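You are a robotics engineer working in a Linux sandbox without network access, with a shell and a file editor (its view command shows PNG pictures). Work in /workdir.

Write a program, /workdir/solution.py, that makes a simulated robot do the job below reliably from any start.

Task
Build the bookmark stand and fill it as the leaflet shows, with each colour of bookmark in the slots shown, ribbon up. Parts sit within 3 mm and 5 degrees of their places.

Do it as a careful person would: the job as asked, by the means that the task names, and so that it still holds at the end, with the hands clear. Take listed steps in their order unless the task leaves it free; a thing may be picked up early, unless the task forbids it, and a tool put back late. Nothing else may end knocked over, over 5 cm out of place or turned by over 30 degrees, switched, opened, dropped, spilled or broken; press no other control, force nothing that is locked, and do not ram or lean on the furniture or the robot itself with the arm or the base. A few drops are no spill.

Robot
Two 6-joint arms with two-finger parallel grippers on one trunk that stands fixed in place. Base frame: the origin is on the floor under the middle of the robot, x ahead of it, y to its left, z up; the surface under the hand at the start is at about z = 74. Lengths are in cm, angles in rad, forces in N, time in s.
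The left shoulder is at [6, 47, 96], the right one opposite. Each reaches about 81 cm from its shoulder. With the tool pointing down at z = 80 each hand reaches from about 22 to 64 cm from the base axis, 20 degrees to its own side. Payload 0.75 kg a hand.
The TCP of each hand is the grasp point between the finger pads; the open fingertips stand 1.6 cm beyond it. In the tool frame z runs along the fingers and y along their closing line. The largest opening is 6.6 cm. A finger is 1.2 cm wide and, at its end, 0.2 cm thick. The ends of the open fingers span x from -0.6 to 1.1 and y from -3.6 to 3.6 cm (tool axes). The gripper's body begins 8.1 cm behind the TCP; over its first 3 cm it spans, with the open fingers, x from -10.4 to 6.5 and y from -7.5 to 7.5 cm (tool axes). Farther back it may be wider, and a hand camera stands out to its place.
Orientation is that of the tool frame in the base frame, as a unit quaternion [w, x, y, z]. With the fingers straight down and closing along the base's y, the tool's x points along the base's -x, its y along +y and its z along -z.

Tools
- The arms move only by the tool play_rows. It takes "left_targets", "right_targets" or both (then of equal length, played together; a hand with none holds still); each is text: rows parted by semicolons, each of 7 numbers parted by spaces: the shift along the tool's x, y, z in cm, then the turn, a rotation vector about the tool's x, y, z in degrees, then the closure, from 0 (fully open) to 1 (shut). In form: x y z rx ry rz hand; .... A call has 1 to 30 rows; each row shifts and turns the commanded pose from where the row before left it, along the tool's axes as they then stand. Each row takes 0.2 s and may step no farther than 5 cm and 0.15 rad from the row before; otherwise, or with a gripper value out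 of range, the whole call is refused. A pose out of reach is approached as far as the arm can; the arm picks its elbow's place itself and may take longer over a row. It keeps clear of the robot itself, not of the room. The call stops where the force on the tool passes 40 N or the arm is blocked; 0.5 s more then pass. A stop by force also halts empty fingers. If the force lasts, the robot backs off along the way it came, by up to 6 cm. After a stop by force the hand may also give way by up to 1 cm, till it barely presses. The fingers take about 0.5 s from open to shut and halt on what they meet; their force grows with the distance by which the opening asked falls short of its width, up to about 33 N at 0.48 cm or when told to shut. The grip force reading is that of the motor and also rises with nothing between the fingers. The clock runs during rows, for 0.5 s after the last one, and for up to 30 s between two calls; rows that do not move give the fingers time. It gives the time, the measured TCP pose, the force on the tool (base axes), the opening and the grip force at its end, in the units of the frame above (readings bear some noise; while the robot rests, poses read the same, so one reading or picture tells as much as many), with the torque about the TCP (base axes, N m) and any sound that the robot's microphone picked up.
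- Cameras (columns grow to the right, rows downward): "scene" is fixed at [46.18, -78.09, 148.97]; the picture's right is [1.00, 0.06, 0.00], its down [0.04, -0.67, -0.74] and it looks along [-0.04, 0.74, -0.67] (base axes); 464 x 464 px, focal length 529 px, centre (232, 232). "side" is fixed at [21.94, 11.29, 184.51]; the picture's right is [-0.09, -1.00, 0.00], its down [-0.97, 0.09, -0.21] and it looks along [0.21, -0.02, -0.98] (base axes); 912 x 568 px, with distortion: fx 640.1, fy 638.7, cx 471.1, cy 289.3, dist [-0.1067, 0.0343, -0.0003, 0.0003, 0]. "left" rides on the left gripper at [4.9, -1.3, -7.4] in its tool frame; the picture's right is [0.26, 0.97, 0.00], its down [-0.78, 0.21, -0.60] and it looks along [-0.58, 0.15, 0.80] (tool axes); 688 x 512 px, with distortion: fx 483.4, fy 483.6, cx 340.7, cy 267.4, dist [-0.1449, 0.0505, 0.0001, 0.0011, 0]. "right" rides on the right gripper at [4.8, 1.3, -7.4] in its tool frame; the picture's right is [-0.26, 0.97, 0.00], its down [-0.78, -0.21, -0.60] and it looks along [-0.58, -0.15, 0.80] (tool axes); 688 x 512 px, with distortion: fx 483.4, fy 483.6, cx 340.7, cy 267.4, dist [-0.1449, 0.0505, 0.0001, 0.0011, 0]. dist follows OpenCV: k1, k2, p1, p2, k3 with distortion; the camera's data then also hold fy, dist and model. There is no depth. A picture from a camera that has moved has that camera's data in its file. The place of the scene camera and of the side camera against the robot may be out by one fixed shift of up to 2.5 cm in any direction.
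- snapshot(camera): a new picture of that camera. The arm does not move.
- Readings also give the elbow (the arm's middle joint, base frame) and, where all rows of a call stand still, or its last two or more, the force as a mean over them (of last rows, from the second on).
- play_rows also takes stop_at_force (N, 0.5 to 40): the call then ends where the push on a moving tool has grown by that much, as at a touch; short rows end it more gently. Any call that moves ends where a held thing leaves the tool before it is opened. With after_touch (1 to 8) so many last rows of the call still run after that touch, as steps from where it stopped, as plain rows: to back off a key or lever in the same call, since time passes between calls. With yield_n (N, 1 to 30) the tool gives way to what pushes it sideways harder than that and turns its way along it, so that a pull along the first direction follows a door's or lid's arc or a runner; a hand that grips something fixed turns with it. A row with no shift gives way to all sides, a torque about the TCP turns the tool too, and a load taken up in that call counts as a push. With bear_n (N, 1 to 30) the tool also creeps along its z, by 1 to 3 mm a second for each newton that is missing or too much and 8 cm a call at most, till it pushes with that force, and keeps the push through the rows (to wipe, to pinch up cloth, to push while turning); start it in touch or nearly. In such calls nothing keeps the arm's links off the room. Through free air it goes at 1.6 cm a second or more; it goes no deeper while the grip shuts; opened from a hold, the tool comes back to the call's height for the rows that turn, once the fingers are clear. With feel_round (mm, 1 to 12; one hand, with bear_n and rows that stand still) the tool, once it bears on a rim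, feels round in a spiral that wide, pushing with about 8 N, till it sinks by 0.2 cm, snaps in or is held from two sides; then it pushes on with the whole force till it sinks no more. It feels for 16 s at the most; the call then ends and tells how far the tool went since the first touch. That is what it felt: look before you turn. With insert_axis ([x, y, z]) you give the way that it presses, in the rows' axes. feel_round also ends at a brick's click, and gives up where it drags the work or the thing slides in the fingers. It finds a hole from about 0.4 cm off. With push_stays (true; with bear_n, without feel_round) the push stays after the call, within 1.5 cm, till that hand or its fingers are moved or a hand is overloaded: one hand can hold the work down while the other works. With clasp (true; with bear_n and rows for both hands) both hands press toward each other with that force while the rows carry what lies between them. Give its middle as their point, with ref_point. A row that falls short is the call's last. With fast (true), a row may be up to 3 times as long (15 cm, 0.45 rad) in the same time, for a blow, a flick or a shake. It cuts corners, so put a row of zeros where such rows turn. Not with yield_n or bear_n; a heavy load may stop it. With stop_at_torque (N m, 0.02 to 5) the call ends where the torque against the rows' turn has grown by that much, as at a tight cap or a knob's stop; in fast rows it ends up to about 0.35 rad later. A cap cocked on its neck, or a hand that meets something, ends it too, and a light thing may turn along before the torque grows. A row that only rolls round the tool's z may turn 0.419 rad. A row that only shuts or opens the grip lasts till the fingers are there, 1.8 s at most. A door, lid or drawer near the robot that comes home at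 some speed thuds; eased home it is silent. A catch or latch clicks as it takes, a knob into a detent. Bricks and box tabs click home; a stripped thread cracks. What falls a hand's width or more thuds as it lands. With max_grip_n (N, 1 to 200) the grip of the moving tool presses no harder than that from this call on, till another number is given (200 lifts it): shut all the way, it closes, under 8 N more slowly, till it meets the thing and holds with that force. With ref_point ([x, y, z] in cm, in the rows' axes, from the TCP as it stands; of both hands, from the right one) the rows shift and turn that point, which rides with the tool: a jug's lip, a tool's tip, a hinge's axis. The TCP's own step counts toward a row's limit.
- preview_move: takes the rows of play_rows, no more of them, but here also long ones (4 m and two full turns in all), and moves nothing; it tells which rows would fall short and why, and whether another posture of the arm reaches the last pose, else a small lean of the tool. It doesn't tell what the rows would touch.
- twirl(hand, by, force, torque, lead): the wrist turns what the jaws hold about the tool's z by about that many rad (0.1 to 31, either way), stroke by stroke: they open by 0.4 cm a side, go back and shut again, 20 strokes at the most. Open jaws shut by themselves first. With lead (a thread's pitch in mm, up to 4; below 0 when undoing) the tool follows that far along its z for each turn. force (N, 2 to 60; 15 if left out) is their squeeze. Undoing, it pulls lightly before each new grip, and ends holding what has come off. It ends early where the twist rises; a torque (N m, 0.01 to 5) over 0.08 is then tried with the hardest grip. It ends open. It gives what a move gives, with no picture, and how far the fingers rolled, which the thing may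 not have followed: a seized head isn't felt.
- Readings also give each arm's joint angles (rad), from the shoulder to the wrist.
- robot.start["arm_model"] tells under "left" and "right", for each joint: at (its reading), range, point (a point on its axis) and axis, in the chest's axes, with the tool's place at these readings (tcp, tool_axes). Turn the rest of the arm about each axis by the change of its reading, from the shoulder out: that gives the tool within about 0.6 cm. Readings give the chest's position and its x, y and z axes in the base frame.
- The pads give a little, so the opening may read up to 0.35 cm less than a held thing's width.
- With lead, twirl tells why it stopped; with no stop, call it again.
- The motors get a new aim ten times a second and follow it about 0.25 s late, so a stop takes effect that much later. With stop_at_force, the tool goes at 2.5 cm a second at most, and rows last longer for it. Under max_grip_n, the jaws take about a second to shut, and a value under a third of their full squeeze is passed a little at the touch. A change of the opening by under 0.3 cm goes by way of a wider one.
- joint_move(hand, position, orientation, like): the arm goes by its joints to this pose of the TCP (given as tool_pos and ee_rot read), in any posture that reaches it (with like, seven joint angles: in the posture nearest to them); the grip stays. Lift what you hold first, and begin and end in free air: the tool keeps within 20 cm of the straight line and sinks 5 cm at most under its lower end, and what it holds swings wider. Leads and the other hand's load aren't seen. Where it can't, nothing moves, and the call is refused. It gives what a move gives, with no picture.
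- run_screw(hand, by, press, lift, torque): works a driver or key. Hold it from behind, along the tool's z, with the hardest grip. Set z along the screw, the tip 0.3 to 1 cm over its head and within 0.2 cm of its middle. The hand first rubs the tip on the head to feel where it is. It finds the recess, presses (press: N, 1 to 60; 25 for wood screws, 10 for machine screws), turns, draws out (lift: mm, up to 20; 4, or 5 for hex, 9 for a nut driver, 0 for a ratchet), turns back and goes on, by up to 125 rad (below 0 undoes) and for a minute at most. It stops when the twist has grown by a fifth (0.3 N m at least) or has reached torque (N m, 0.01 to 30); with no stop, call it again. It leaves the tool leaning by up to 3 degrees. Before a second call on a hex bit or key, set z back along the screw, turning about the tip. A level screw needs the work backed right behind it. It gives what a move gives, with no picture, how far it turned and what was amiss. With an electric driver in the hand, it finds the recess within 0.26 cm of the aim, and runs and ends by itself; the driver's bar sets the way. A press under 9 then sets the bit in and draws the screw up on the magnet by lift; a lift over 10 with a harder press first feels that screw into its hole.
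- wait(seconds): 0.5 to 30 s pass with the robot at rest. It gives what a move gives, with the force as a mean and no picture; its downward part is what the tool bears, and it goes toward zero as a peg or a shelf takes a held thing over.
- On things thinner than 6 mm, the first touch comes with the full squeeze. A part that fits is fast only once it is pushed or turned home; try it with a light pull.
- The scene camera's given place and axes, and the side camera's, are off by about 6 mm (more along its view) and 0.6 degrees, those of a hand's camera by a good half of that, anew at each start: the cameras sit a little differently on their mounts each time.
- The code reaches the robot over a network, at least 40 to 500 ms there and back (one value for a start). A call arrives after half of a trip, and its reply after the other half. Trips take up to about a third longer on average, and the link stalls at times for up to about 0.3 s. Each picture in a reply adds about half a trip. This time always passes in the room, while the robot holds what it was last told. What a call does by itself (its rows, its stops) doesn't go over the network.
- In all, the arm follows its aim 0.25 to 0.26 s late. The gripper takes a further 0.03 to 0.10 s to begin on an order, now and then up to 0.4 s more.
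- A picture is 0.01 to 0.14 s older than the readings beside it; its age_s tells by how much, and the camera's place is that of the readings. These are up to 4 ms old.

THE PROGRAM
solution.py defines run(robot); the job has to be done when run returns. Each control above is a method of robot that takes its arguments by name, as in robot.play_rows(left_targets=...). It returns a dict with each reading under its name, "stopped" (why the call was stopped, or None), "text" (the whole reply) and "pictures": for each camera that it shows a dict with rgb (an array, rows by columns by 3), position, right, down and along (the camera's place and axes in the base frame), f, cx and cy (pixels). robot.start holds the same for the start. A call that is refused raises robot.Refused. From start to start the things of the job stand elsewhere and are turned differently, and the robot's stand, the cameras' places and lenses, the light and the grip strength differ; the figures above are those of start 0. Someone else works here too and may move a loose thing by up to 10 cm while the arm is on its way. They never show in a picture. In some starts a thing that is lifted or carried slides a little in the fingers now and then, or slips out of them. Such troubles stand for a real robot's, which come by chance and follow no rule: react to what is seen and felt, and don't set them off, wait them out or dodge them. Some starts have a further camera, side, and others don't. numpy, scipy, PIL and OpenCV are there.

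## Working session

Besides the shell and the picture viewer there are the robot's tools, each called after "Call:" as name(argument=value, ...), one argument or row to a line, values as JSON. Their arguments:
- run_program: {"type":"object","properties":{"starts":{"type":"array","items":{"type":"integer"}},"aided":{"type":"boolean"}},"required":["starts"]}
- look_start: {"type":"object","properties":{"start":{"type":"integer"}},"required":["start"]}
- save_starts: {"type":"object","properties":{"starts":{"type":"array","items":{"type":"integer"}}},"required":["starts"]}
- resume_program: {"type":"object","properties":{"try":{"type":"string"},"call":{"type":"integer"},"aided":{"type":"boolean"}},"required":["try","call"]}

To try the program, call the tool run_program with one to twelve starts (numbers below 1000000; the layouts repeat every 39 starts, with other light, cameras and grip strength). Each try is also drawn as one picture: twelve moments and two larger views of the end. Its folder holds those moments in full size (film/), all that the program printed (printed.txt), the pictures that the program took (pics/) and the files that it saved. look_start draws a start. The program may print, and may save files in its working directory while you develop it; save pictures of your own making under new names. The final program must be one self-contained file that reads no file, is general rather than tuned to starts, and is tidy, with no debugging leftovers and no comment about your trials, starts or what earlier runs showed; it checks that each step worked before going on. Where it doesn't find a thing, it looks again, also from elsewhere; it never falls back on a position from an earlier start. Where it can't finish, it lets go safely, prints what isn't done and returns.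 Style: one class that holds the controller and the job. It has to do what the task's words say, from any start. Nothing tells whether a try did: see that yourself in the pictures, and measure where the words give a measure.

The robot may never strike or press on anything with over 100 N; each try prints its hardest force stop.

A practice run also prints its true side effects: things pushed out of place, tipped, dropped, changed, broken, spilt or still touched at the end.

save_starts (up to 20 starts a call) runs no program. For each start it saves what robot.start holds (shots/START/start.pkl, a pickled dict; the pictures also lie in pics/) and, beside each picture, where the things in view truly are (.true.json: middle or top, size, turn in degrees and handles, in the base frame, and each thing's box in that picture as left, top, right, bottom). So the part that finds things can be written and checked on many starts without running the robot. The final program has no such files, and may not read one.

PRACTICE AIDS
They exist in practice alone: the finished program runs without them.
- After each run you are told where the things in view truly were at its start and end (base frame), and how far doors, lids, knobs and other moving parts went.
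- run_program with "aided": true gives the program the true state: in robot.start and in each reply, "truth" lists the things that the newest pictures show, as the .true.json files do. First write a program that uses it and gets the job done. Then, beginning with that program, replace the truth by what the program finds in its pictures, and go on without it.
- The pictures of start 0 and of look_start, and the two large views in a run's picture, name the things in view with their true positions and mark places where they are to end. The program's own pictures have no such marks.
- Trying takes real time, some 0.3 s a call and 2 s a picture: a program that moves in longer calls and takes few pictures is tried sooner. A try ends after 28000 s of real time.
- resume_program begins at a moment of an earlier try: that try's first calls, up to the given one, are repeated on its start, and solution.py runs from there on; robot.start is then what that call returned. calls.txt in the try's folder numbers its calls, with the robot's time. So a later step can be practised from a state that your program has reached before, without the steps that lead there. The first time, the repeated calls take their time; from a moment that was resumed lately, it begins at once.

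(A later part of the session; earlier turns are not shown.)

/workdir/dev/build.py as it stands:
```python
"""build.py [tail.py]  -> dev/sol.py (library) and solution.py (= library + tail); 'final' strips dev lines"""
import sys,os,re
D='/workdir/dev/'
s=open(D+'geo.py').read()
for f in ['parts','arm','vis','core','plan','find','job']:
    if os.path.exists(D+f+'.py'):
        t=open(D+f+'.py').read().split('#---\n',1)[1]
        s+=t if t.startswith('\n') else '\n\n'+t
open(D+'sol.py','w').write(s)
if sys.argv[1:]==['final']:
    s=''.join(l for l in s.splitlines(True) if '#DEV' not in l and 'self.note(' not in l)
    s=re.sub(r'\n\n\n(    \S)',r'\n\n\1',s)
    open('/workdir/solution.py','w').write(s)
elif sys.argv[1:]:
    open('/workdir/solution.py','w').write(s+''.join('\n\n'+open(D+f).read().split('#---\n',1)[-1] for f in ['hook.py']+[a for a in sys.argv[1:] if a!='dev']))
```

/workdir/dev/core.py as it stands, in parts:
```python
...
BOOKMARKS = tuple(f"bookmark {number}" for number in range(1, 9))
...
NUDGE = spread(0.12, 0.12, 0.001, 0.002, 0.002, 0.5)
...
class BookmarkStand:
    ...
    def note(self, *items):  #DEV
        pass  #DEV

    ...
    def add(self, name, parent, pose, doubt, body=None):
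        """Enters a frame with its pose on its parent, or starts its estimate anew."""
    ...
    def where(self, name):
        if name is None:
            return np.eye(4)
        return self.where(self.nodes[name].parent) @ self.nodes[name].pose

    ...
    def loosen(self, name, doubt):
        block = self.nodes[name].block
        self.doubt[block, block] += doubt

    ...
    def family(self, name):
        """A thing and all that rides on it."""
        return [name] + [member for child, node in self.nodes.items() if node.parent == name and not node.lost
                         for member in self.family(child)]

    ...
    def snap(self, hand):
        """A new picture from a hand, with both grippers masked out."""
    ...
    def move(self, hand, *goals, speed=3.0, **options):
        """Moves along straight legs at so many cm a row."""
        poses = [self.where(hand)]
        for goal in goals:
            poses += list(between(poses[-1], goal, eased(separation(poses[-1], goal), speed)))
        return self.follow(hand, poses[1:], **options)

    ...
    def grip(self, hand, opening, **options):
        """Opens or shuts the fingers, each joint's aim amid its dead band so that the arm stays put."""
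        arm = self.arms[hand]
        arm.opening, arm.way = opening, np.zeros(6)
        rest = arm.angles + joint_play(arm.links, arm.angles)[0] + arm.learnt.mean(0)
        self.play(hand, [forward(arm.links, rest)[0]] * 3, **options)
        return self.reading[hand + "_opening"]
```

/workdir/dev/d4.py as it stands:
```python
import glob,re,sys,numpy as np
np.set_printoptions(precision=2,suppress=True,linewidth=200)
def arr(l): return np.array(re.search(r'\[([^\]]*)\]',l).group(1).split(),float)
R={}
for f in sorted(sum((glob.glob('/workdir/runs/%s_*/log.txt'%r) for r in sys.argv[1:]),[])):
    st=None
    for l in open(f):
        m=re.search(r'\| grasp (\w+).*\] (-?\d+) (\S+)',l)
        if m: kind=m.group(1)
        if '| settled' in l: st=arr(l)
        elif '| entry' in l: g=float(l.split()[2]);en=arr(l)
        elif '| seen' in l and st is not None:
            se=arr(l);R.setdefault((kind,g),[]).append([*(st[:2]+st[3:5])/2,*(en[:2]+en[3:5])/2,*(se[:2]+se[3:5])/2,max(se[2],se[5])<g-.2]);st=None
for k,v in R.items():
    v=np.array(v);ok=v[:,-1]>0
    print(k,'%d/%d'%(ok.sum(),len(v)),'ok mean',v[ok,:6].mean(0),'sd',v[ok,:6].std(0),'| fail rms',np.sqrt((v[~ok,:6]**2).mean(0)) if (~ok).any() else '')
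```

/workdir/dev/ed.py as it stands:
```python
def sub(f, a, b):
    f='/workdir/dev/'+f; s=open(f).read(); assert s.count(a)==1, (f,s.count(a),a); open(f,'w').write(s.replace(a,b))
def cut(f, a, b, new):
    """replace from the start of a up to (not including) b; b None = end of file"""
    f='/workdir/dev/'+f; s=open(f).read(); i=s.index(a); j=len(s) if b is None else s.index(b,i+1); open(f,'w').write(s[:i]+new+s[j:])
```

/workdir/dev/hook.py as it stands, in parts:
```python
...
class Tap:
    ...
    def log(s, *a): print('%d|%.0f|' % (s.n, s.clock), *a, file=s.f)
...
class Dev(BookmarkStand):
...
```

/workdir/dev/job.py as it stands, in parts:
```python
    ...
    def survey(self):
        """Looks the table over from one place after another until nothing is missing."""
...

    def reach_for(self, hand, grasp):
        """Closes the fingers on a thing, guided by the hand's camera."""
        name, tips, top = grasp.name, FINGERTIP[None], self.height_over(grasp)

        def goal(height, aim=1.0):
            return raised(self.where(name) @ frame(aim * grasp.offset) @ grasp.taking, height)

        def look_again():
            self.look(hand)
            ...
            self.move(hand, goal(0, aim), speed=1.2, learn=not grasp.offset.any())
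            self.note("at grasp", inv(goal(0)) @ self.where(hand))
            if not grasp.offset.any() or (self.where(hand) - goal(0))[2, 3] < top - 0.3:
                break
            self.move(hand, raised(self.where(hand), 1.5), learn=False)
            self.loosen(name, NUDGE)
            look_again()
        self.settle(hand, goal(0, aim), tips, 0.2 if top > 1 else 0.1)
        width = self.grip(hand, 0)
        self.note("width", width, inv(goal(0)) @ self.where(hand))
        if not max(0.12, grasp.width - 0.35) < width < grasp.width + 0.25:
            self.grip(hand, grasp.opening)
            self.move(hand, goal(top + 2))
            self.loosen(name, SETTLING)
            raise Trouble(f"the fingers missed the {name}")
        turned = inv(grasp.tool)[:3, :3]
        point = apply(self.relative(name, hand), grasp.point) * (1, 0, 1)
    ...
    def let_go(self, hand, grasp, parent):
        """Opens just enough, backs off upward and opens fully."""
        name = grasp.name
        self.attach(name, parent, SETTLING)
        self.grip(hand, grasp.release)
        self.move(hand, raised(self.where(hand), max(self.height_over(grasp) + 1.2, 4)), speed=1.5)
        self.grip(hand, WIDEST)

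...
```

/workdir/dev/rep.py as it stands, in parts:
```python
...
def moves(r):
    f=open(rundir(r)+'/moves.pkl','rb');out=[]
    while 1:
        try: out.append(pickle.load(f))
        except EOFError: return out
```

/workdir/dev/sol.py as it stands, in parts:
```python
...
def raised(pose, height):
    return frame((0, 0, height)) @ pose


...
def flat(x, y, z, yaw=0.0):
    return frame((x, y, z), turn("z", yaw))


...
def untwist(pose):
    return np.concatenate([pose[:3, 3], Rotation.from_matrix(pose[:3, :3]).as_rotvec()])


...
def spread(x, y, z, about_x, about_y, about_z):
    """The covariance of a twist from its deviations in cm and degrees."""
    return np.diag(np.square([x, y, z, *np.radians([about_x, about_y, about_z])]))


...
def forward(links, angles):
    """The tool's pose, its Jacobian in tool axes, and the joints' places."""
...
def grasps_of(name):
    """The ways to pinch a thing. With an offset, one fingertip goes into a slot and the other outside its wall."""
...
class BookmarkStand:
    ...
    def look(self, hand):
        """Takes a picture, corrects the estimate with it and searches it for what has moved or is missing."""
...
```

Call:
run_program(
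  starts=[46,47,48,49,50,51],
  aided=true,
)

```text
start 46: the program ran to its end; ended at 1372 s after 686 calls; force stops 0; side effects: bs mark board tipped; bs mark1 is still touched; bs mark3 is still touched; bs mark6 is still touched; bs mark7 is still touched; picture: runs/020_start46/film.png
truly, at the start (base frame, cm): bookmark stand base middle [48.6, 5.7, 74.7], turned -140.0 degrees; stepped side middle [63.9, 44.7, 80.1], turned -90.0 degrees; stepped side middle [63.9, 30.3, 80.1], turned -90.0 degrees; slotted rail middle [46.3, 36.4, 75.9], turned 77.0 degrees; slotted rail middle [33.4, 42.5, 75.1], turned -69.0 degrees; pink sign middle [55.3, 37.5, 76.8], turned -90.0 degrees; blue back board middle [59.5, 37.5, 77.6], turned -90.0 degrees; green bookmark middle [59.4, -26.3, 82.7], turned -83.0 degrees; pink bookmark middle [51.3, -33.2, 82.7], turned -83.0 degrees; yellow bookmark middle [48.7, -16.0, 82.7], turned -83.0 degrees; blue bookmark middle [58.4, -20.6, 82.7], turned -83.0 degrees; yellow bookmark middle [60.2, -32.1, 82.7], turned -83.0 degrees; blue bookmark middle [50.5, -27.5, 82.7], turned -83.0 degrees; green bookmark middle [49.8, -21.7, 82.7], turned -83.0 degrees; pink bookmark middle [58.0, -14.8, 82.7], turned -83.0 degrees; wood parts board middle [54.5, 37.5, 75.9], turned -90.0 degrees
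truly, at the end (base frame, cm): bookmark stand base middle [25.4, 4.2, 74.7], turned -82.0 degrees; stepped side middle [27.0, -6.9, 77.7], turned 8.0 degrees; stepped side middle [23.8, 15.3, 77.7], turned 8.0 degrees; slotted rail middle [28.8, 4.6, 80.5], turned -82.0 degrees; slotted rail middle [24.2, 4.0, 78.1], turned -83.0 degrees; pink sign middle [20.1, 3.4, 77.6], turned -82.0 degrees; blue back board middle [30.7, 4.9, 81.4], turned -82.0 degrees; green bookmark middle [23.5, 12.6, 85.0], turned -98.0 degrees; pink bookmark middle [18.4, 5.8, 82.8], turned 97.0 degrees; yellow bookmark middle [18.9, 0.7, 82.6], turned -83.0 degrees; blue bookmark middle [23.7, 17.9, 84.6], turned -93.0 degrees; yellow bookmark middle [17.5, 6.2, 84.0], turned -83.0 degrees; blue bookmark middle [19.6, -4.4, 82.6], turned 97.0 degrees; green bookmark middle [18.0, 10.9, 83.1], turned 96.0 degrees; pink bookmark middle [24.0, 23.6, 84.6], turned -92.0 degrees; bookmark holder middle [31.4, 14.6, 81.3], turned -92.0 degrees
the yellow bookmark of the back row does not sit in its place; trying again
cannot find: holder, base; trying again
cannot find: holder, base; trying again
cannot find: holder, base; trying again
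cannot find: holder, base; trying again
cannot find: holder, base; giving up
File "solution.py", line 1258, in survey
    raise Trouble("cannot find: " + ", ".join(self.missing()))
<run_path>.Trouble: cannot find: holder, base

start 47: the program ran to its end; ended at 989 s after 574 calls; force stops 0; side effects: none; picture: runs/020_start47/film.png
truly, at the start (base frame, cm): bookmark stand base middle [38.6, 11.4, 74.7], turned 105.0 degrees; stepped side middle [58.8, 50.2, 80.1], turned -90.0 degrees; stepped side middle [58.9, 35.8, 80.1], turned -90.0 degrees; slotted rail middle [36.7, 46.7, 75.7], turned 70.0 degrees; slotted rail middle [45.7, 42.9, 75.9], turned -90.0 degrees; pink sign middle [50.3, 43.0, 76.8], turned -90.0 degrees; blue back board middle [54.5, 43.0, 77.6], turned -90.0 degrees; green bookmark middle [53.2, -20.6, 82.7], turned -86.0 degrees; pink bookmark middle [44.6, -27.0, 82.7], turned -86.0 degrees; yellow bookmark middle [43.2, -9.7, 82.7], turned -86.0 degrees; blue bookmark middle [52.5, -14.8, 82.7], turned -86.0 degrees; yellow bookmark middle [53.6, -26.4, 82.7], turned -86.0 degrees; blue bookmark middle [44.2, -21.2, 82.7], turned -86.0 degrees; green bookmark middle [43.9, -15.4, 82.7], turned -86.0 degrees; pink bookmark middle [52.5, -9.0, 82.7], turned -86.0 degrees; bookmark holder middle [48.4, -18.0, 75.6], turned -86.0 degrees
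truly, at the end (base frame, cm): bookmark stand base middle [30.2, 4.2, 74.7], turned 91.0 degrees; stepped side middle [30.4, -6.9, 77.7], turned 1.0 degrees; stepped side middle [30.1, 15.5, 77.7], turned 1.0 degrees; slotted rail middle [28.0, 4.3, 77.3], turned 91.0 degrees; slotted rail middle [33.6, 4.3, 80.5], turned -89.0 degrees; pink sign middle [24.8, 4.2, 77.6], turned -89.0 degrees; blue back board middle [35.6, 4.4, 81.4], turned -89.0 degrees; green bookmark middle [33.3, 1.7, 87.8], turned -89.0 degrees; pink bookmark middle [27.9, 6.8, 84.6], turned -89.0 degrees; yellow bookmark middle [28.1, 1.7, 84.6], turned -90.0 degrees; blue bookmark middle [33.8, 6.9, 87.8], turned -89.0 degrees; yellow bookmark middle [33.5, 12.0, 87.8], turned -90.0 degrees; blue bookmark middle [28.3, -3.3, 84.6], turned -90.0 degrees; green bookmark middle [27.6, 11.9, 84.6], turned -89.0 degrees; pink bookmark middle [33.7, -3.3, 87.8], turned -90.0 degrees; wood parts board middle [49.5, 42.9, 75.9], turned -90.0 degrees
the rail 2 has moved; trying again
the blue bookmark of the front row does not sit in its place; trying again

start 48: the program ran to its end; ended at 1260 s after 632 calls; force stops 0; side effects: none; picture: runs/020_start48/film.png
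truly, at the start (base frame, cm): bookmark stand base middle [40.4, 2.4, 74.7], turned 94.0 degrees; stepped side middle [63.9, 39.7, 80.1], turned -90.0 degrees; stepped side middle [63.9, 25.3, 80.1], turned -90.0 degrees; slotted rail middle [49.0, 31.9, 75.9], turned 77.0 degrees; slotted rail middle [40.2, 31.5, 75.1], turned -95.0 degrees; pink sign middle [55.3, 32.5, 76.8], turned -90.0 degrees; blue back board middle [59.5, 32.5, 77.6], turned -90.0 degrees; green bookmark middle [58.2, -29.9, 82.7], turned -90.0 degrees; pink bookmark middle [49.2, -35.7, 82.7], turned -90.0 degrees; yellow bookmark middle [48.8, -18.3, 82.7], turned -90.0 degrees; blue bookmark middle [57.8, -24.1, 82.7], turned -90.0 degrees; yellow bookmark middle [58.2, -35.7, 82.7], turned -90.0 degrees; blue bookmark middle [49.2, -29.9, 82.7], turned -90.0 degrees; green bookmark middle [49.2, -24.1, 82.7], turned -90.0 degrees; pink bookmark middle [58.2, -18.3, 82.7], turned -90.0 degrees; wood parts board middle [54.5, 32.5, 75.9], turned -90.0 degrees
truly, at the end (base frame, cm): bookmark stand base middle [30.3, 4.0, 74.7], turned 91.0 degrees; stepped side middle [30.5, -7.2, 77.7], turned 1.0 degrees; stepped side middle [30.0, 15.2, 77.7], turned 1.0 degrees; slotted rail middle [33.7, 4.2, 80.5], turned -89.0 degrees; slotted rail middle [28.1, 4.0, 77.3], turned -89.0 degrees; pink sign middle [24.9, 3.9, 77.6], turned -89.0 degrees; blue back board middle [35.7, 4.2, 81.4], turned -89.0 degrees; green bookmark middle [34.2, 1.6, 87.8], turned 91.0 degrees; pink bookmark middle [28.4, 6.6, 84.6], turned 91.0 degrees; yellow bookmark middle [27.6, 1.4, 84.6], turned 91.0 degrees; blue bookmark middle [34.1, 6.6, 87.8], turned -89.0 degrees; yellow bookmark middle [34.1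, 11.9, 87.8], turned -89.0 degrees; blue bookmark middle [27.9, -3.6, 84.6], turned 91.0 degrees; green bookmark middle [27.6, 11.5, 84.6], turned 91.0 degrees; pink bookmark middle [34.0, -3.4, 87.8], turned 91.0 degrees; wood parts board middle [54.5, 32.5, 75.9], turned -90.0 degrees
  File "solution.py", line 1080, in travel
    raise Trouble(f"the {hand} arm finds no free way")
<run_path>.Trouble: the right arm finds no free way

start 49: the program ran to its end; ended at 1365 s after 630 calls; force stops 0; side effects: none; picture: runs/020_start49/film.png
truly, at the start (base frame, cm): bookmark stand base middle [51.9, -6.2, 74.7], turned -179.0 degrees; stepped side middle [63.3, 35.9, 80.1], turned -89.0 degrees; stepped side middle [63.6, 21.5, 80.1], turned -89.0 degrees; slotted rail middle [50.1, 17.9, 75.9], turned -89.0 degrees; slotted rail middle [34.8, 19.4, 75.1], turned 77.0 degrees; pink sign middle [54.9, 28.6, 76.8], turned -89.0 degrees; blue back board middle [59.1, 28.6, 77.6], turned -89.0 degrees; green bookmark middle [58.6, -34.6, 82.7], turned -87.0 degrees; pink bookmark middle [50.0, -40.9, 82.7], turned -87.0 degrees; yellow bookmark middle [48.7, -23.5, 82.7], turned -87.0 degrees; blue bookmark middle [58.0, -28.8, 82.7], turned -87.0 degrees; yellow bookmark middle [59.0, -40.4, 82.7], turned -87.0 degrees; blue bookmark middle [49.7, -35.1, 82.7], turned -87.0 degrees; green bookmark middle [49.3, -29.3, 82.7], turned -87.0 degrees; pink bookmark middle [58.0, -23.0, 82.7], turned -87.0 degrees; wood parts board middle [54.1, 28.5, 75.9], turned -89.0 degrees
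truly, at the end (base frame, cm): bookmark stand base middle [24.0, 3.3, 74.7], turned -91.0 degrees; stepped side middle [23.8, -7.9, 77.7], turned -1.0 degrees; stepped side middle [24.1, 14.5, 77.7], turned -1.0 degrees; slotted rail middle [21.8, 3.3, 77.3], turned 89.0 degrees; slotted rail middle [27.4, 3.2, 80.5], turned 89.0 degrees; pink sign middle [18.6, 3.3, 77.6], turned -91.0 degrees; blue back board middle [29.3, 3.2, 81.4], turned -91.0 degrees; green bookmark middle [33.2, 10.0, 82.9], turned 92.0 degrees; pink bookmark middle [21.4, 5.8, 84.6], turned 89.0 degrees; yellow bookmark middle [21.2, 0.7, 84.6], turned 89.0 degrees; blue bookmark middle [33.6, 4.2, 82.9], turned 92.0 degrees; yellow bookmark middle [29.6, 0.7, 83.9], turned 93.0 degrees; blue bookmark middle [21.4, -4.3, 84.6], turned 89.0 degrees; green bookmark middle [21.7, 10.9, 84.6], turned 89.0 degrees; pink bookmark middle [33.9, -1.6, 82.9], turned 92.0 degrees
the yellow bookmark of the back row does not sit in its place; trying again
cannot find: holder, base; trying again
cannot find: holder, base; trying again
cannot find: holder, base; trying again
cannot find: holder, base; trying again
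the right arm has no way to take bookmark 1 to its place; giving up
(f"the {hand} arm has no way to take {' or '.join(names)} to its place")
<run_path>.Trouble: the right arm has no way to take bookmark 1 to its place

start 50: the program ran to its end; ended at 1219 s after 691 calls; force stops 0; side effects: none; picture: runs/020_start50/film.png
truly, at the start (base frame, cm): bookmark stand base middle [48.5, 1.7, 74.7], turned -83.0 degrees; stepped side middle [58.9, 39.7, 80.1], turned -90.0 degrees; stepped side middle [58.9, 25.3, 80.1], turned -90.0 degrees; slotted rail middle [40.3, 32.5, 75.9], turned -90.0 degrees; slotted rail middle [32.6, 22.9, 75.1], turned 87.0 degrees; pink sign middle [50.3, 32.5, 76.8], turned -90.0 degrees; blue back board middle [54.5, 32.5, 77.6], turned -90.0 degrees; green bookmark middle [53.2, -29.9, 82.7], turned -90.0 degrees; pink bookmark middle [44.2, -35.7, 82.7], turned -90.0 degrees; yellow bookmark middle [43.8, -18.3, 82.7], turned -90.0 degrees; blue bookmark middle [52.8, -24.1, 82.7], turned -90.0 degrees; yellow bookmark middle [53.2, -35.7, 82.7], turned -90.0 degrees; blue bookmark middle [44.2, -29.9, 82.7], turned -90.0 degrees; green bookmark middle [44.2, -24.1, 82.7], turned -90.0 degrees; pink bookmark middle [53.2, -18.3, 82.7], turned -90.0 degrees; wood parts board middle [49.5, 32.5, 75.9], turned -90.0 degrees
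truly, at the end (base frame, cm): bookmark stand base middle [29.2, 3.9, 74.7], turned -88.0 degrees; stepped side middle [29.5, -7.3, 77.7], turned 2.0 degrees; stepped side middle [28.8, 15.1, 77.7], turned 2.0 degrees; slotted rail middle [32.3, 4.1, 80.9], turned 90.0 degrees; slotted rail middle [26.9, 3.9, 77.6], turned 92.0 degrees; pink sign middle [23.8, 3.7, 77.6], turned -88.0 degrees; blue back board middle [34.5, 4.1, 81.4], turned -88.0 degrees; green bookmark middle [33.0, 3.2, 88.5], turned -89.0 degrees; pink bookmark middle [29.6, 6.5, 84.4], turned -88.0 degrees; yellow bookmark middle [29.9, 0.7, 84.6], turned -91.0 degrees; blue bookmark middle [31.9, 11.2, 87.7], turned -89.0 degrees; yellow bookmark middle [33.0, 12.6, 88.1], turned -89.0 degrees; blue bookmark middle [29.6, -3.6, 84.5], turned -88.0 degrees; green bookmark middle [29.0, 11.6, 84.6], turned -88.0 degrees; pink bookmark middle [33.0, -3.3, 88.4], turned -90.0 degrees; wood parts board middle [49.4, 32.5, 75.9], turned -90.0 degrees

start 51: the program ran to its end; ended at 1418 s after 776 calls; force stops 0; side effects: bs mark board is still touched; picture: runs/020_start51/film.png
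truly, at the start (base frame, cm): bookmark stand base middle [44.7, 1.5, 74.7], turned 94.0 degrees; stepped side middle [58.9, 39.7, 80.1], turned -90.0 degrees; stepped side middle [58.9, 25.3, 80.1], turned -90.0 degrees; slotted rail middle [36.5, 34.6, 75.8], turned 52.0 degrees; slotted rail middle [30.3, 7.2, 75.1], turned -87.0 degrees; pink sign middle [50.3, 32.5, 76.8], turned -90.0 degrees; blue back board middle [54.5, 32.5, 77.6], turned -90.0 degrees; green bookmark middle [53.2, -29.9, 82.7], turned -90.0 degrees; pink bookmark middle [44.2, -35.7, 82.7], turned -90.0 degrees; yellow bookmark middle [43.8, -18.3, 82.7], turned -90.0 degrees; blue bookmark middle [52.8, -24.1, 82.7], turned -90.0 degrees; yellow bookmark middle [53.2, -35.7, 82.7], turned -90.0 degrees; blue bookmark middle [44.2, -29.9, 82.7], turned -90.0 degrees; green bookmark middle [44.2, -24.1, 82.7], turned -90.0 degrees; pink bookmark middle [53.2, -18.3, 82.7], turned -90.0 degrees; wood parts board middle [49.5, 32.5, 75.9], turned -90.0 degrees
truly, at the end (base frame, cm): bookmark stand base middle [29.3, 15.3, 74.7], turned 84.0 degrees; stepped side middle [39.8, 6.6, 78.2], turned 135.0 degrees; stepped side middle [24.0, -9.2, 77.8], turned 135.0 degrees; slotted rail middle [29.0, 1.5, 80.0], turned 46.0 degrees; slotted rail middle [32.0, -1.1, 80.7], turned -142.0 degrees; pink sign middle [35.5, -5.0, 79.1], turned 45.0 degrees; blue back board middle [27.6, 3.1, 80.4], turned 45.0 degrees; green bookmark middle [30.5, 14.4, 75.6], turned -91.0 degrees; pink bookmark middle [34.3, -8.6, 81.7], turned -145.0 degrees; yellow bookmark middle [39.5, 1.7, 79.0], turned -88.0 degrees; blue bookmark middle [18.4, -4.4, 74.1], turned -164.0 degrees; yellow bookmark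 middle [18.8, -10.0, 74.4], turned -5.0 degrees; blue bookmark middle [59.2, -10.9, 74.4], turned -79.0 degrees; green bookmark middle [31.2, -11.2, 81.1], turned -136.0 degrees; pink bookmark middle [15.1, 3.8, 92.1], turned 10.0 degrees; bookmark holder middle [24.2, 1.1, 84.8], turned 10.0 degrees
the green bookmark of the back row does not sit in its place; trying again
cannot find: holder, base; trying again
cannot find: holder, base; trying again
cannot find: holder, base; trying again
cannot find: holder, base; trying again
cannot find: holder, base; giving up
File "solution.py", line 1258, in survey
    raise Trouble("cannot find: " + ", ".join(self.missing()))
<run_path>.Trouble: cannot find: holder, base
```

```bash
cd /workdir/dev; ./sm 020; python3 d4.py 020 | cut -c1-30
```

```text
== 46 placed 11 0 686|1372| END real 2137 cpu 173
434 TROUBLE the yellow bookmark of the back row does not sit in its place
484 TROUBLE cannot find: holder, base
534 TROUBLE cannot find: holder, base
584 TROUBLE cannot find: holder, base
634 TROUBLE cannot find: holder, base
684 TROUBLE cannot find: holder, base
== 47 placed 17 1 574|989| END real 974 cpu 84
143 TROUBLE the rail 2 has moved
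315 TROUBLE the blue bookmark of the front row does not sit in its place
443 leans [4.81 4.74 -.01 1.15 .12 4.84 2.32 .26]
488 leans [-2.1 -.74 -.05 1.25 -.17 -2.02 -1.82 .1]
524 leans [-4.25 -.76 -.01 1.33 -.05 1.5 2.73 .09]
551 leans [2.61 -.74 -.01 1.44 -.08 1.47 3.94 .05]
== 48 placed 14 0 632|1260| END real 1100 cpu 81
420 leans [-3.17 -1.93 -1.36 -4.68 .54 5.12 2.97 .22]
476 leans [2.04 1.87 -1.58 4.33 .26 -2.66 -1.92 .3]
541 leans [4.67 -4.38 4.7 4.51 .44 4.6 3.12 .22]
609 leans [-2.48 2.66 -4.29 -2.67 4.93 -3.07 -2.1 1.11]
== 49 placed 10 0 630|1365| END real 1352 cpu 182
407 TROUBLE the yellow bookmark of the back row does not sit in its place
458 TROUBLE cannot find: holder, base
508 TROUBLE cannot find: holder, base
558 TROUBLE cannot find: holder, base
608 TROUBLE cannot find: holder, base
628 TROUBLE the right arm has no way to take bookmark 1 to its place
== 50 placed 14 1 691|1219| END real 1206 cpu 90
458 leans [-4.29 -4.84 4.99 -4.64 .09 .12 -1.13 -1.9]
505 leans [2.07 2.06 -2.8 2.53 .09 .12 -1.62 1.82]
565 leans [-3.03 -2.46 2.64 -3.02 .09 .12 3.14 -2.37]
619 leans [-3.04 -2.65 2.57 -2.42 .09 .12 3.14 3.33]
== 51 placed 12 0 776|1418| END real 1959 cpu 185
522 TROUBLE the green bookmark of the back row does not sit in its place
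574 TROUBLE cannot find: holder, base
624 TROUBLE cannot find: holder, base
674 TROUBLE cannot find: holder, base
724 TROUBLE cannot find: holder, base
774 TROUBLE cannot find: holder, base
('side', 1.0) 12/28 ok mean [-
('back', 2.4) 6/6 ok mean [-0.
('back', 1.0) 6/8 ok mean [-0.
('rail', 1.6) 12/12 ok mean [ 
('rail', 0.8) 12/15 ok mean [-
('sign', 2.2) 7/7 ok mean [ 0.
('sign', 1.0) 7/12 ok mean [ 0
('bookmark', 1.5) 43/59 ok mea
```

```bash
cd /workdir/dev
./lg 020_46 | awk '$1>385 && $1<415' | cut -c1-120 | grep -v "settled\|seen\|down" | head -12; ./lg 020_49 | awk '$1>355 && $1<390' | cut -c1-120| grep -v "settled\|seen\|down" | head -12; ./lg 020_51 | awk '$1>470 && $1<505' | cut -c1-120| grep -v "settled\|seen\|down" | head -12; for s in 46 47 48 49 50 51; do ./lg 020_$s "grasp bookmark" | awk '{printf "%s:%s/%s/%d  ", $1,$4,$9,$11}'; echo; done
```

```text
387 entry 1.5 [.07 -.05 1.13 .07 -.06 1.12] [1.5, 2.0, 2.4]
394 PLACED blue bookmark of the front row [.06 -.04 .04 -.48 .14 -.16]
394 STEP yellow bookmark of the back row
394 grasp bookmark 1 .25 [0. 0. 12.2] -25 -91.922 .0
398 at grasp [.01 .02 -.08 .11 -.06 .13]
399 width .22 [.03 -.06 -.12 .47 -.04 .05]
404 refit base [-.22 -1.36 .02 -.16 -.2 4.17] .672 .617
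405 in hand [.02 -0. -.12 -0. 0. 0.]
407 refit base [-.37 -3.14 -.02 .5 .19 6.01] .643 .639
408 hover [-2.24 -5.84 1.99 -2.28 -6.43 1.96] [.66 .16 .34 .7 2.68 1.34]
412 entry 1.5 [-.3 -.97 1.48 -.3 -1.02 1.52] [5.9, .3, 5.9]
358 PLACED blue bookmark of the front row [.03 .15 .02 1.5 .01 .01]
358 STEP yellow bookmark of the back row
358 grasp bookmark 1 .25 [0. 0. 12.2] -25 -93.418 .0
363 at grasp [-.17 .04 .38 -.14 -.15 .26]
365 width .19 [-.11 .05 .24 -.21 -.12 .37]
371 refit base [-.25 -2.74 .01 .68 -.02 3.44] .724 .606
372 in hand [0. 0. .27 0. 0. 0.]
374 refit base [.19 -2.48 -.05 .08 .01 5.72] .69 .547
374 refit bookmark 1 [-3.88 .86 1.04 3.75 20.24 1.9] .831 .474
375 hover [-2.48 5.88 3.87 -2.75 5.66 2.35] [.42 .28 .49 1.13 1.55 .77]
381 entry 1.5 [4.26 1.91 1.52 4.25 1.61 1.44] [7.5, -1.7, 10.9]
382 refit base [-.04 -.6 -.02 -.16 -.13 -3.07] .716 .654
471 width .18 [.01 .16 .3 -.5 .14 -.05]
478 in hand [.8 .05 .58 .21 -2.56 -.29]
480 refit bookmark 2 [2.09 -.21 .06 -1.2 -9.37 -.11] .775 .457
481 hover [1.43 .24 4.9 1.4 .21 5.44] [.13 .08 .14 .32 .49 .49]
486 entry 1.5 [-.68 1.81 3.38 -.69 1.78 3.18] [2.2, -2.8, 22.6]
490 TEXT ['right hand out of reach, approached as far as the arm can: row 30 (row 30: joint 6 at its end (1 is at the sh
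492 hover [-27.53 3.51 3.66 -32.28 7.99 3.27] [1.67 1.15 .31 .61 1.77 3.13]
493 TEXT ['right hand out of reach, approached as far as the arm can: row 18 (row 18: joint 6 at its end (1 is at the sh
494 TEXT ['right hand out of reach, approached as far as the arm can: row 1 (row 1: joint 6 at its end (1 is at the shou
496 TEXT ['right hand out of reach, approached as far as the arm can: row 1 (row 1: joint 6 at its end (1 is at the shou
496 entry 1.5 [-27.23 2.78 3.81 -31.97 7.24 3.26] [.3, -7.4, 8.6]
504 hover [42.79 14.93 -1.39 39.54 10.62 -1.07] [2.63 1.01 .39 .74 2.45 3.25]
293:7/-25/0  317:5/-20/0  344:8/-10/0  370:6/-10/0  394:1/-25/0  
212:2/-20/0  239:4/-10/0  262:1/-10/0  286:3/-10/0  317:3/-10/0  338:8/-25/0  363:6/-15/0  390:7/-10/0  416:5/-15/0  
212:7/-15/0  237:5/-10/0  264:8/-10/0  289:6/-10/0  313:1/-25/0  336:3/-15/0  368:2/-10/0  392:4/-10/0  
254:7/-20/0  279:5/-10/0  304:8/-10/0  332:6/-10/0  358:1/-25/0  
227:2/-15/0  254:4/-10/0  280:1/-10/0  305:3/-10/0  335:8/-25/0  361:6/-15/0  386:7/-10/0  429:5/-35/4  
245:7/-15/0  269:5/-10/0  296:8/-10/0  322:6/-10/0  415:1/-25/0  439:3/-15/0  465:2/-10/0  
```

```bash
cd /workdir/dev; cat > d7.py <<'E'
from rep import *
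from rep import _s0
for r in sys.argv[1:]:
    M=moves(r);print(r)
    for i,m in enumerate(M):
        if 'pick_up' in m['by'] and 'reach_for' not in m['by'] and m['held'] and m['held'].startswith(os.environ.get('N','book')) and m['by'][-3]=='pick_up':
            L=_s0.links[m['hand']];a,b=forward(L,m['q0'])[0],forward(L,m['q1'])[0];g=M[i-1]
            print('  ',m['n'],m['held'][-1],'at',a[:2,3].round(0),'d',b[:3,3]-a[:3,3],'rot',57.3*Rotation.from_matrix(b[:3,:3]@a[:3,:3].T).as_rotvec(),'q',m['q1'][1:3],'F',g['F'][2],m['F'][2],M[i+1]['F'][2])
E
python3 d7.py 020_46 020_49 020_51 020_50; K=0.62 C=3 RAW=1 PRIOR=1 python3 rep.py 020_46:396 404 405 020_49:360 371 020_51:477
```

```text
020_46
   299 7 at [ 50. -20.] d [-0.06  0.05  3.62] rot [ 0.14  0.16 -0.19] q [ 0.8  -0.71] F -0.9 -3.2 2.8
   325 5 at [ 52. -32.] d [-0.01  0.04  3.69] rot [ 0.03 -0.1   0.1 ] q [ 0.55 -0.29] F -0.4 -3.6 -3.8
   350 8 at [ 49. -15.] d [ 0.04 -0.03  3.71] rot [ 0.01 -0.24 -0.16] q [ 0.74 -0.65] F 0.6 -3.4 -3.5
   375 6 at [ 51. -26.] d [ 0.11 -0.08  3.26] rot [-0.44  0.09  0.29] q [ 0.57 -0.34] F -0.1 -4.0 -3.5
   399 1 at [ 61. -33.] d [-0.01  0.01  2.84] rot [-0.36  0.45 -0.01] q [ 0.87 -0.82] F 0.4 -6.6 1.3
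020_49
   260 7 at [ 50. -28.] d [0.04 0.05 3.49] rot [ 0.21 -0.15  0.15] q [ 0.6  -0.38] F 0.2 -3.9 2.3
   285 5 at [ 50. -40.] d [0.   0.01 3.33] rot [-0.08  0.29 -0.34] q [ 0.42 -0.09] F -0.5 -4.3 -4.0
   310 8 at [ 49. -23.] d [-0.03  0.05  3.29] rot [ 0.18 -0.   -0.22] q [ 0.58 -0.37] F -0.3 -3.7 -4.3
   338 6 at [ 50. -34.] d [-0.05  0.04  3.4 ] rot [-0.05  0.11 -0.21] q [ 0.47 -0.18] F -0.1 -4.6 -3.0
   365 1 at [ 59. -39.] d [-0.03  0.07  2.99] rot [ 0.14  0.3  -0.04] q [ 0.85 -0.77] F 0.5 -5.9 -5.1
020_51
   250 7 at [ 44. -23.] d [0.08 0.05 3.56] rot [ 0.06 -0.1  -0.01] q [ 0.49 -0.21] F 0.1 -3.1 1.6
   275 5 at [ 44. -35.] d [-0.03 -0.01  3.54] rot [ 0.05 -0.12  0.13] q [0.27 0.12] F 0.0 -4.1 -3.3
   302 8 at [ 43. -18.] d [-0.14 -0.02  3.37] rot [-0.06  0.46  0.18] q [ 0.53 -0.28] F -0.4 -3.0 -3.4
   328 6 at [ 44. -29.] d [0.08 0.02 3.63] rot [ 0.22 -0.47  0.32] q [0.34 0.01] F -0.2 -3.7 -3.8
   421 1 at [ 53. -35.] d [0.03 0.02 3.55] rot [ 0.08 -0.01  0.18] q [ 0.65 -0.43] F -0.2 -3.1 2.2
   445 3 at [ 52. -23.] d [0.02 0.07 3.21] rot [ 0.01  0.24 -0.06] q [ 0.74 -0.63] F 0.7 -3.0 -2.6
   471 2 at [ 53. -30.] d [ 0.01 -0.01  3.18] rot [-0.2   0.38  0.02] q [ 0.67 -0.51] F 0.8 -7.2 1.3
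020_50
   234 2 at [ 44. -25.] d [-0.05 -0.04  3.64] rot [-0.11  0.03  0.22] q [0.29 0.11] F -1.0 -3.7 1.6
   259 4 at [ 44. -36.] d [-0.11 -0.06  3.15] rot [-0.17  0.2   0.11] q [0.2  0.23] F 0.5 -3.7 -4.2
   285 1 at [ 44. -19.] d [ 0.03 -0.01  3.23] rot [-0.21  0.16  0.1 ] q [ 0.37 -0.02] F 0.0 -5.2 -4.3
   310 3 at [ 44. -31.] d [-0.11  0.03  3.48] rot [0.14 0.12 0.3 ] q [0.24 0.17] F 1.1 -4.5 -3.7
   340 8 at [ 53. -37.] d [-0.09  0.02  3.37] rot [0.04 0.51 0.3 ] q [ 0.48 -0.14] F -0.1 -4.9 2.7
   366 6 at [ 53. -25.] d [-0.03 -0.06  3.55] rot [-0.05 -0.12 -0.4 ] q [ 0.51 -0.24] F -0.2 -4.2 -3.5
   391 7 at [ 54. -31.] d [-0.18 -0.14  3.03] rot [-0.51  0.88  0.32] q [ 0.55 -0.31] F -1.5 -7.0 3.4
   435 5 at [50.  4.] d [-0.2  -0.02  2.46] rot [-0.38  0.29  0.18] q [ 1.03 -1.05] F 1.2 0.7 2.3
```

View /workdir/my/m.jpg

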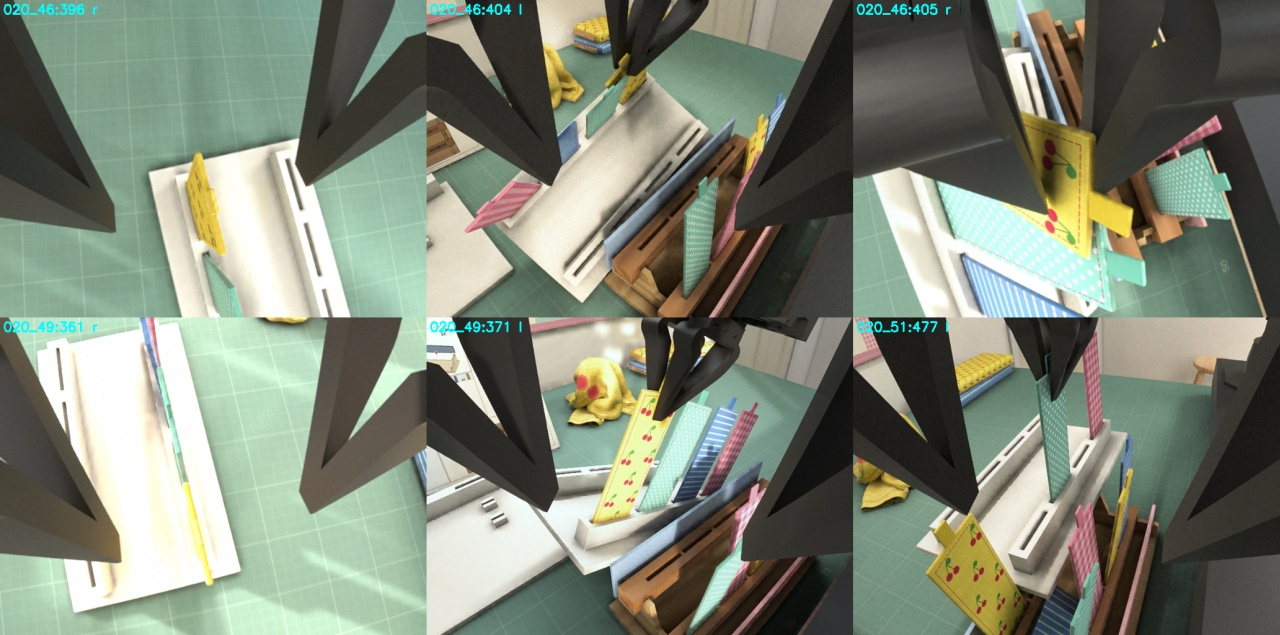

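```bash
cd /workdir/dev
cat > d8.py <<'E'
import glob,re,sys,numpy as np
def arr(l): return np.array(re.search(r'\[([^\]]*)\]',l).group(1).split(),float)
for f in sorted(sum((glob.glob('/workdir/runs/%s_*/log.txt'%r) for r in sys.argv[1:]),[])):
    prev=None;N=[];out=[]
    for l in open(f):
        if '| nudge' in l: N.append([float(x) for x in l.split()[4:]])
        if '| leans' in l:
            a=arr(l)
            for n in N:
                i=np.argmin(abs(prev-n[0])+9*(np.arange(8)>=last if (last:=globals().get('lasti',9)) else 0)) if len(n)<5 else int(n[4]);lasti=i
                out.append('%d:%.1f p%.2f>%.1f'%(i,abs(prev[i]),n[2],-a[i]*np.sign(prev[i])))
            prev=a;N=[];lasti=9
    if out: print(f[14:25],' | '.join(out))
E
python3 d8.py 020; ./lg 020_50 | awk '$1>=619' | cut -c1-140; ./lg 020_48 | awk '$1>=609' | head -5| cut -c1-140; K=0.62 C=3 python3 rep.py 020_50:619 626 636 645 654 662
```

```text
020_start47 6:2.3 p-0.20>1.8 | 5:4.8 p-0.16>2.0 | 1:4.7 p0.06>0.7 | 0:4.8 p-0.20>2.1 | 6:1.8 p0.10>2.7 | 5:2.0 p0.05>1.5 | 0:2.1 p0.14>-4.2 | 6:2.7 p-0.03>-3.9 | 1:0.8 p0.14>-0.7
020_start48 6:3.0 p0.07>1.9 | 5:5.1 p0.02>2.7 | 2:1.4 p-0.20>-1.6 | 1:1.9 p-0.06>1.9 | 0:3.2 p0.09>2.0 | 6:1.9 p-0.09>3.1 | 4:0.3 p-0.08>-0.4 | 3:4.3 p0.02>-4.5 | 2:1.6 p-0.07>4.7 | 1:1.9 p-0.01>4.4 | 0:2.0 p-0.14>-4.7 | 6:3.1 p-0.05>2.1 | 5:4.6 p-0.09>3.1 | 2:4.7 p0.09>4.3 | 0:4.7 p0.05>2.5 | 7:0.2 p0.04>-1.1 | 2:4.7 p-0.12>4.3
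020_start50 7:1.9 p0.02>1.8 | 6:1.1 p-0.08>-1.6 | 2:5.0 p-0.02>2.8 | 0:4.3 p0.01>2.1 | 7:1.9 p0.03>1.8 | 7:1.8 p-0.14>2.4 | 6:1.6 p-0.07>3.1 | 3:2.5 p0.03>3.0 | 2:2.8 p-0.00>2.6 | 0:2.1 p-0.09>3.0 | 1:2.1 p-0.10>2.5 | 7:2.4 p-0.12>3.3 | 6:3.1 p-0.02>-3.1 | 1:2.5 p-0.04>-2.6 | 0:3.0 p-0.04>-3.0 | 1:2.5 p-4.23>-2.6 | 0:3.0 p-3.94>-3.0
619 leans [-3.04 -2.65 2.57 -2.42 .09 .12 3.14 3.33]
626 nudge bookmark 5 3.334 -12.567 -11.626 .072
635 TEXT ['right hand out of reach, approached as far as the arm can: row 10 (row 10: joint 6 at its end (1 is at the shoulder); short by .5
637 nudge bookmark 7 3.137 -1.726 -1.178 .929
650 nudge bookmark 3 -2.419 11.884 12.309 -.901
662 nudge bookmark 1 2.572 -3.272 -2.22 -.878
676 nudge bookmark 4 -2.64 -19.342 -18.304 -2.177
678 TEXT ['right hand out of reach, approached as far as the arm can: row 21 (row 21: joint 6 at its end (1 is at the shoulder); short by .7
686 nudge bookmark 2 -3.037 -5.33 -4.471 -.224
691 DONE
691 END real 1206 cpu 90
609 leans [-2.48 2.66 -4.29 -2.67 4.93 -3.07 -2.1 1.11]
617 nudge bookmark 2 -2.104 -.518 -.226 .248
628 nudge bookmark 3 -.619 -.54 -.099 .301
 s = Dev(robot); s.work()
<run_path>.Trouble: the right arm finds no free way
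```

View /workdir/my/m.jpg

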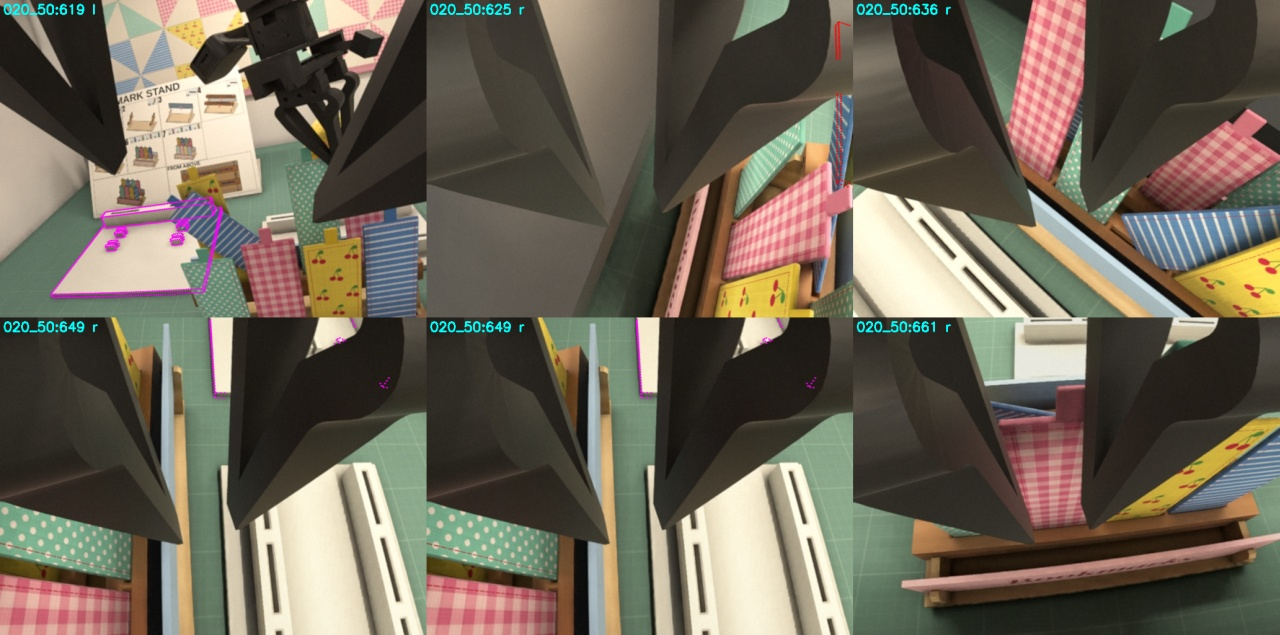

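```bash
cd /workdir/dev
cat > e6.py <<'E'
from ed import *
sub('job.py','def reach_for(self, hand, grasp):','def reach_for(self, hand, grasp, squeeze=200):')
sub('job.py','width = self.grip(hand, 0)','width = self.grip(hand, 0, max_grip_n=squeeze)')
E
python3 e6.py; cat > exp7.py <<'E'
#---
def finish(s):
    h = 'right'; names = s.family('holder')[1:]
    for rep in range(3):
        for name in (names[0], names[1], names[3]):
            for f in (4, 200):
                g = [g for g in grasps_of(name) if g.tilt == -25 and (s.where(name) @ g.tool)[1, 0] > 0][0]
                s.reach_for(h, g, f); P = s.where(h); H = s.where('holder'); w = s.reading['right_opening'], s.reading['right_finger_force']
                s.move(h, raised(P, 1.9), speed=1.0); F = s.reading['right_contact_force'][2]; dz = (s.where(h) - P)[2, 3]
                s.snap(h); t = [x for x in s.robot.truth if x['name'].endswith('holder')]; n = s.robot.n
                s.move(h, P, speed=.6, learn=False); s.let_go(h, g, 'holder'); s.loosen('holder', 9 * NUDGE)
                s.add(name, 'holder', flat((BOOKMARKS.index(name) % 4 - 1.5) * 5.8, 9 * (BOOKMARKS.index(name) // 4) - 4.5, 1.0), spread(0.08, 0.06, 0.03, 1.5, 0.4, 0.8))
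                s.look(h); s.survey()
                s.note('X', n, name[-1], f, w, F, dz, t and (t[0]['centre'][2], t[0]['tilt']), untwist(inv(H) @ s.where('holder'))[[0, 1, 5]] * (1, 1, 57))
Dev.finish = finish
E
python3 build.py exp7.py; echo /workdir/runs/020_start46/st/step394.state > resume.txt
```

```text
(no output)
```

Call:
resume_program(
  try="020_start46",
  call=394,
  aided=true,
)

```text
start 46: the program ran to its end; ended at 712 s after 7 calls; force stops 0; side effects: none; picture: runs/021_start46/film.png
truly, at the start (base frame, cm): bookmark stand base middle [48.6, 5.7, 74.7], turned -140.0 degrees; stepped side middle [63.9, 44.7, 80.1], turned -90.0 degrees; stepped side middle [63.9, 30.3, 80.1], turned -90.0 degrees; slotted rail middle [46.3, 36.4, 75.9], turned 77.0 degrees; slotted rail middle [33.4, 42.5, 75.1], turned -69.0 degrees; pink sign middle [55.3, 37.5, 76.8], turned -90.0 degrees; blue back board middle [59.5, 37.5, 77.6], turned -90.0 degrees; green bookmark middle [59.4, -26.3, 82.7], turned -83.0 degrees; pink bookmark middle [51.3, -33.2, 82.7], turned -83.0 degrees; yellow bookmark middle [48.7, -16.0, 82.7], turned -83.0 degrees; blue bookmark middle [58.4, -20.6, 82.7], turned -83.0 degrees; yellow bookmark middle [60.2, -32.1, 82.7], turned -83.0 degrees; blue bookmark middle [50.5, -27.5, 82.7], turned -83.0 degrees; green bookmark middle [49.8, -21.7, 82.7], turned -83.0 degrees; pink bookmark middle [58.0, -14.8, 82.7], turned -83.0 degrees; wood parts board middle [54.5, 37.5, 75.9], turned -90.0 degrees
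truly, at the end (base frame, cm): bookmark stand base middle [29.8, 3.5, 74.7], turned -92.0 degrees; stepped side middle [29.4, -7.6, 77.7], turned -2.0 degrees; stepped side middle [30.1, 14.8, 77.7], turned -2.0 degrees; slotted rail middle [33.2, 3.5, 80.5], turned -92.0 degrees; slotted rail middle [27.6, 3.7, 77.3], turned -92.0 degrees; pink sign middle [24.4, 3.7, 77.6], turned -92.0 degrees; blue back board middle [35.2, 3.4, 81.4], turned -92.0 degrees; green bookmark middle [59.5, -26.3, 82.7], turned -83.0 degrees; pink bookmark middle [27.7, 6.3, 84.6], turned 87.0 degrees; yellow bookmark middle [28.1, 1.1, 84.6], turned -92.0 degrees; blue bookmark middle [58.4, -20.6, 82.7], turned -83.0 degrees; yellow bookmark middle [60.0, -32.1, 82.7], turned -83.0 degrees; blue bookmark middle [27.3, -4.0, 84.6], turned 87.0 degrees; green bookmark middle [28.4, 11.4, 84.6], turned 88.0 degrees; pink bookmark middle [58.0, -14.8, 82.7], turned -83.0 degrees; bookmark holder middle [54.5, -24.1, 75.6], turned -83.0 degrees
File "solution.py", line 1352, in reach_for
    raise Trouble(f"the fingers missed the {name}")
<run_path>.Trouble: the fingers missed the bookmark 1
```

```bash
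cd /workdir/dev; ./lg 021_46 " X \|END\|Trouble" | cut -d' ' -f3-
```

```text
fingers missed the bookmark 1
real 15 cpu 2
```

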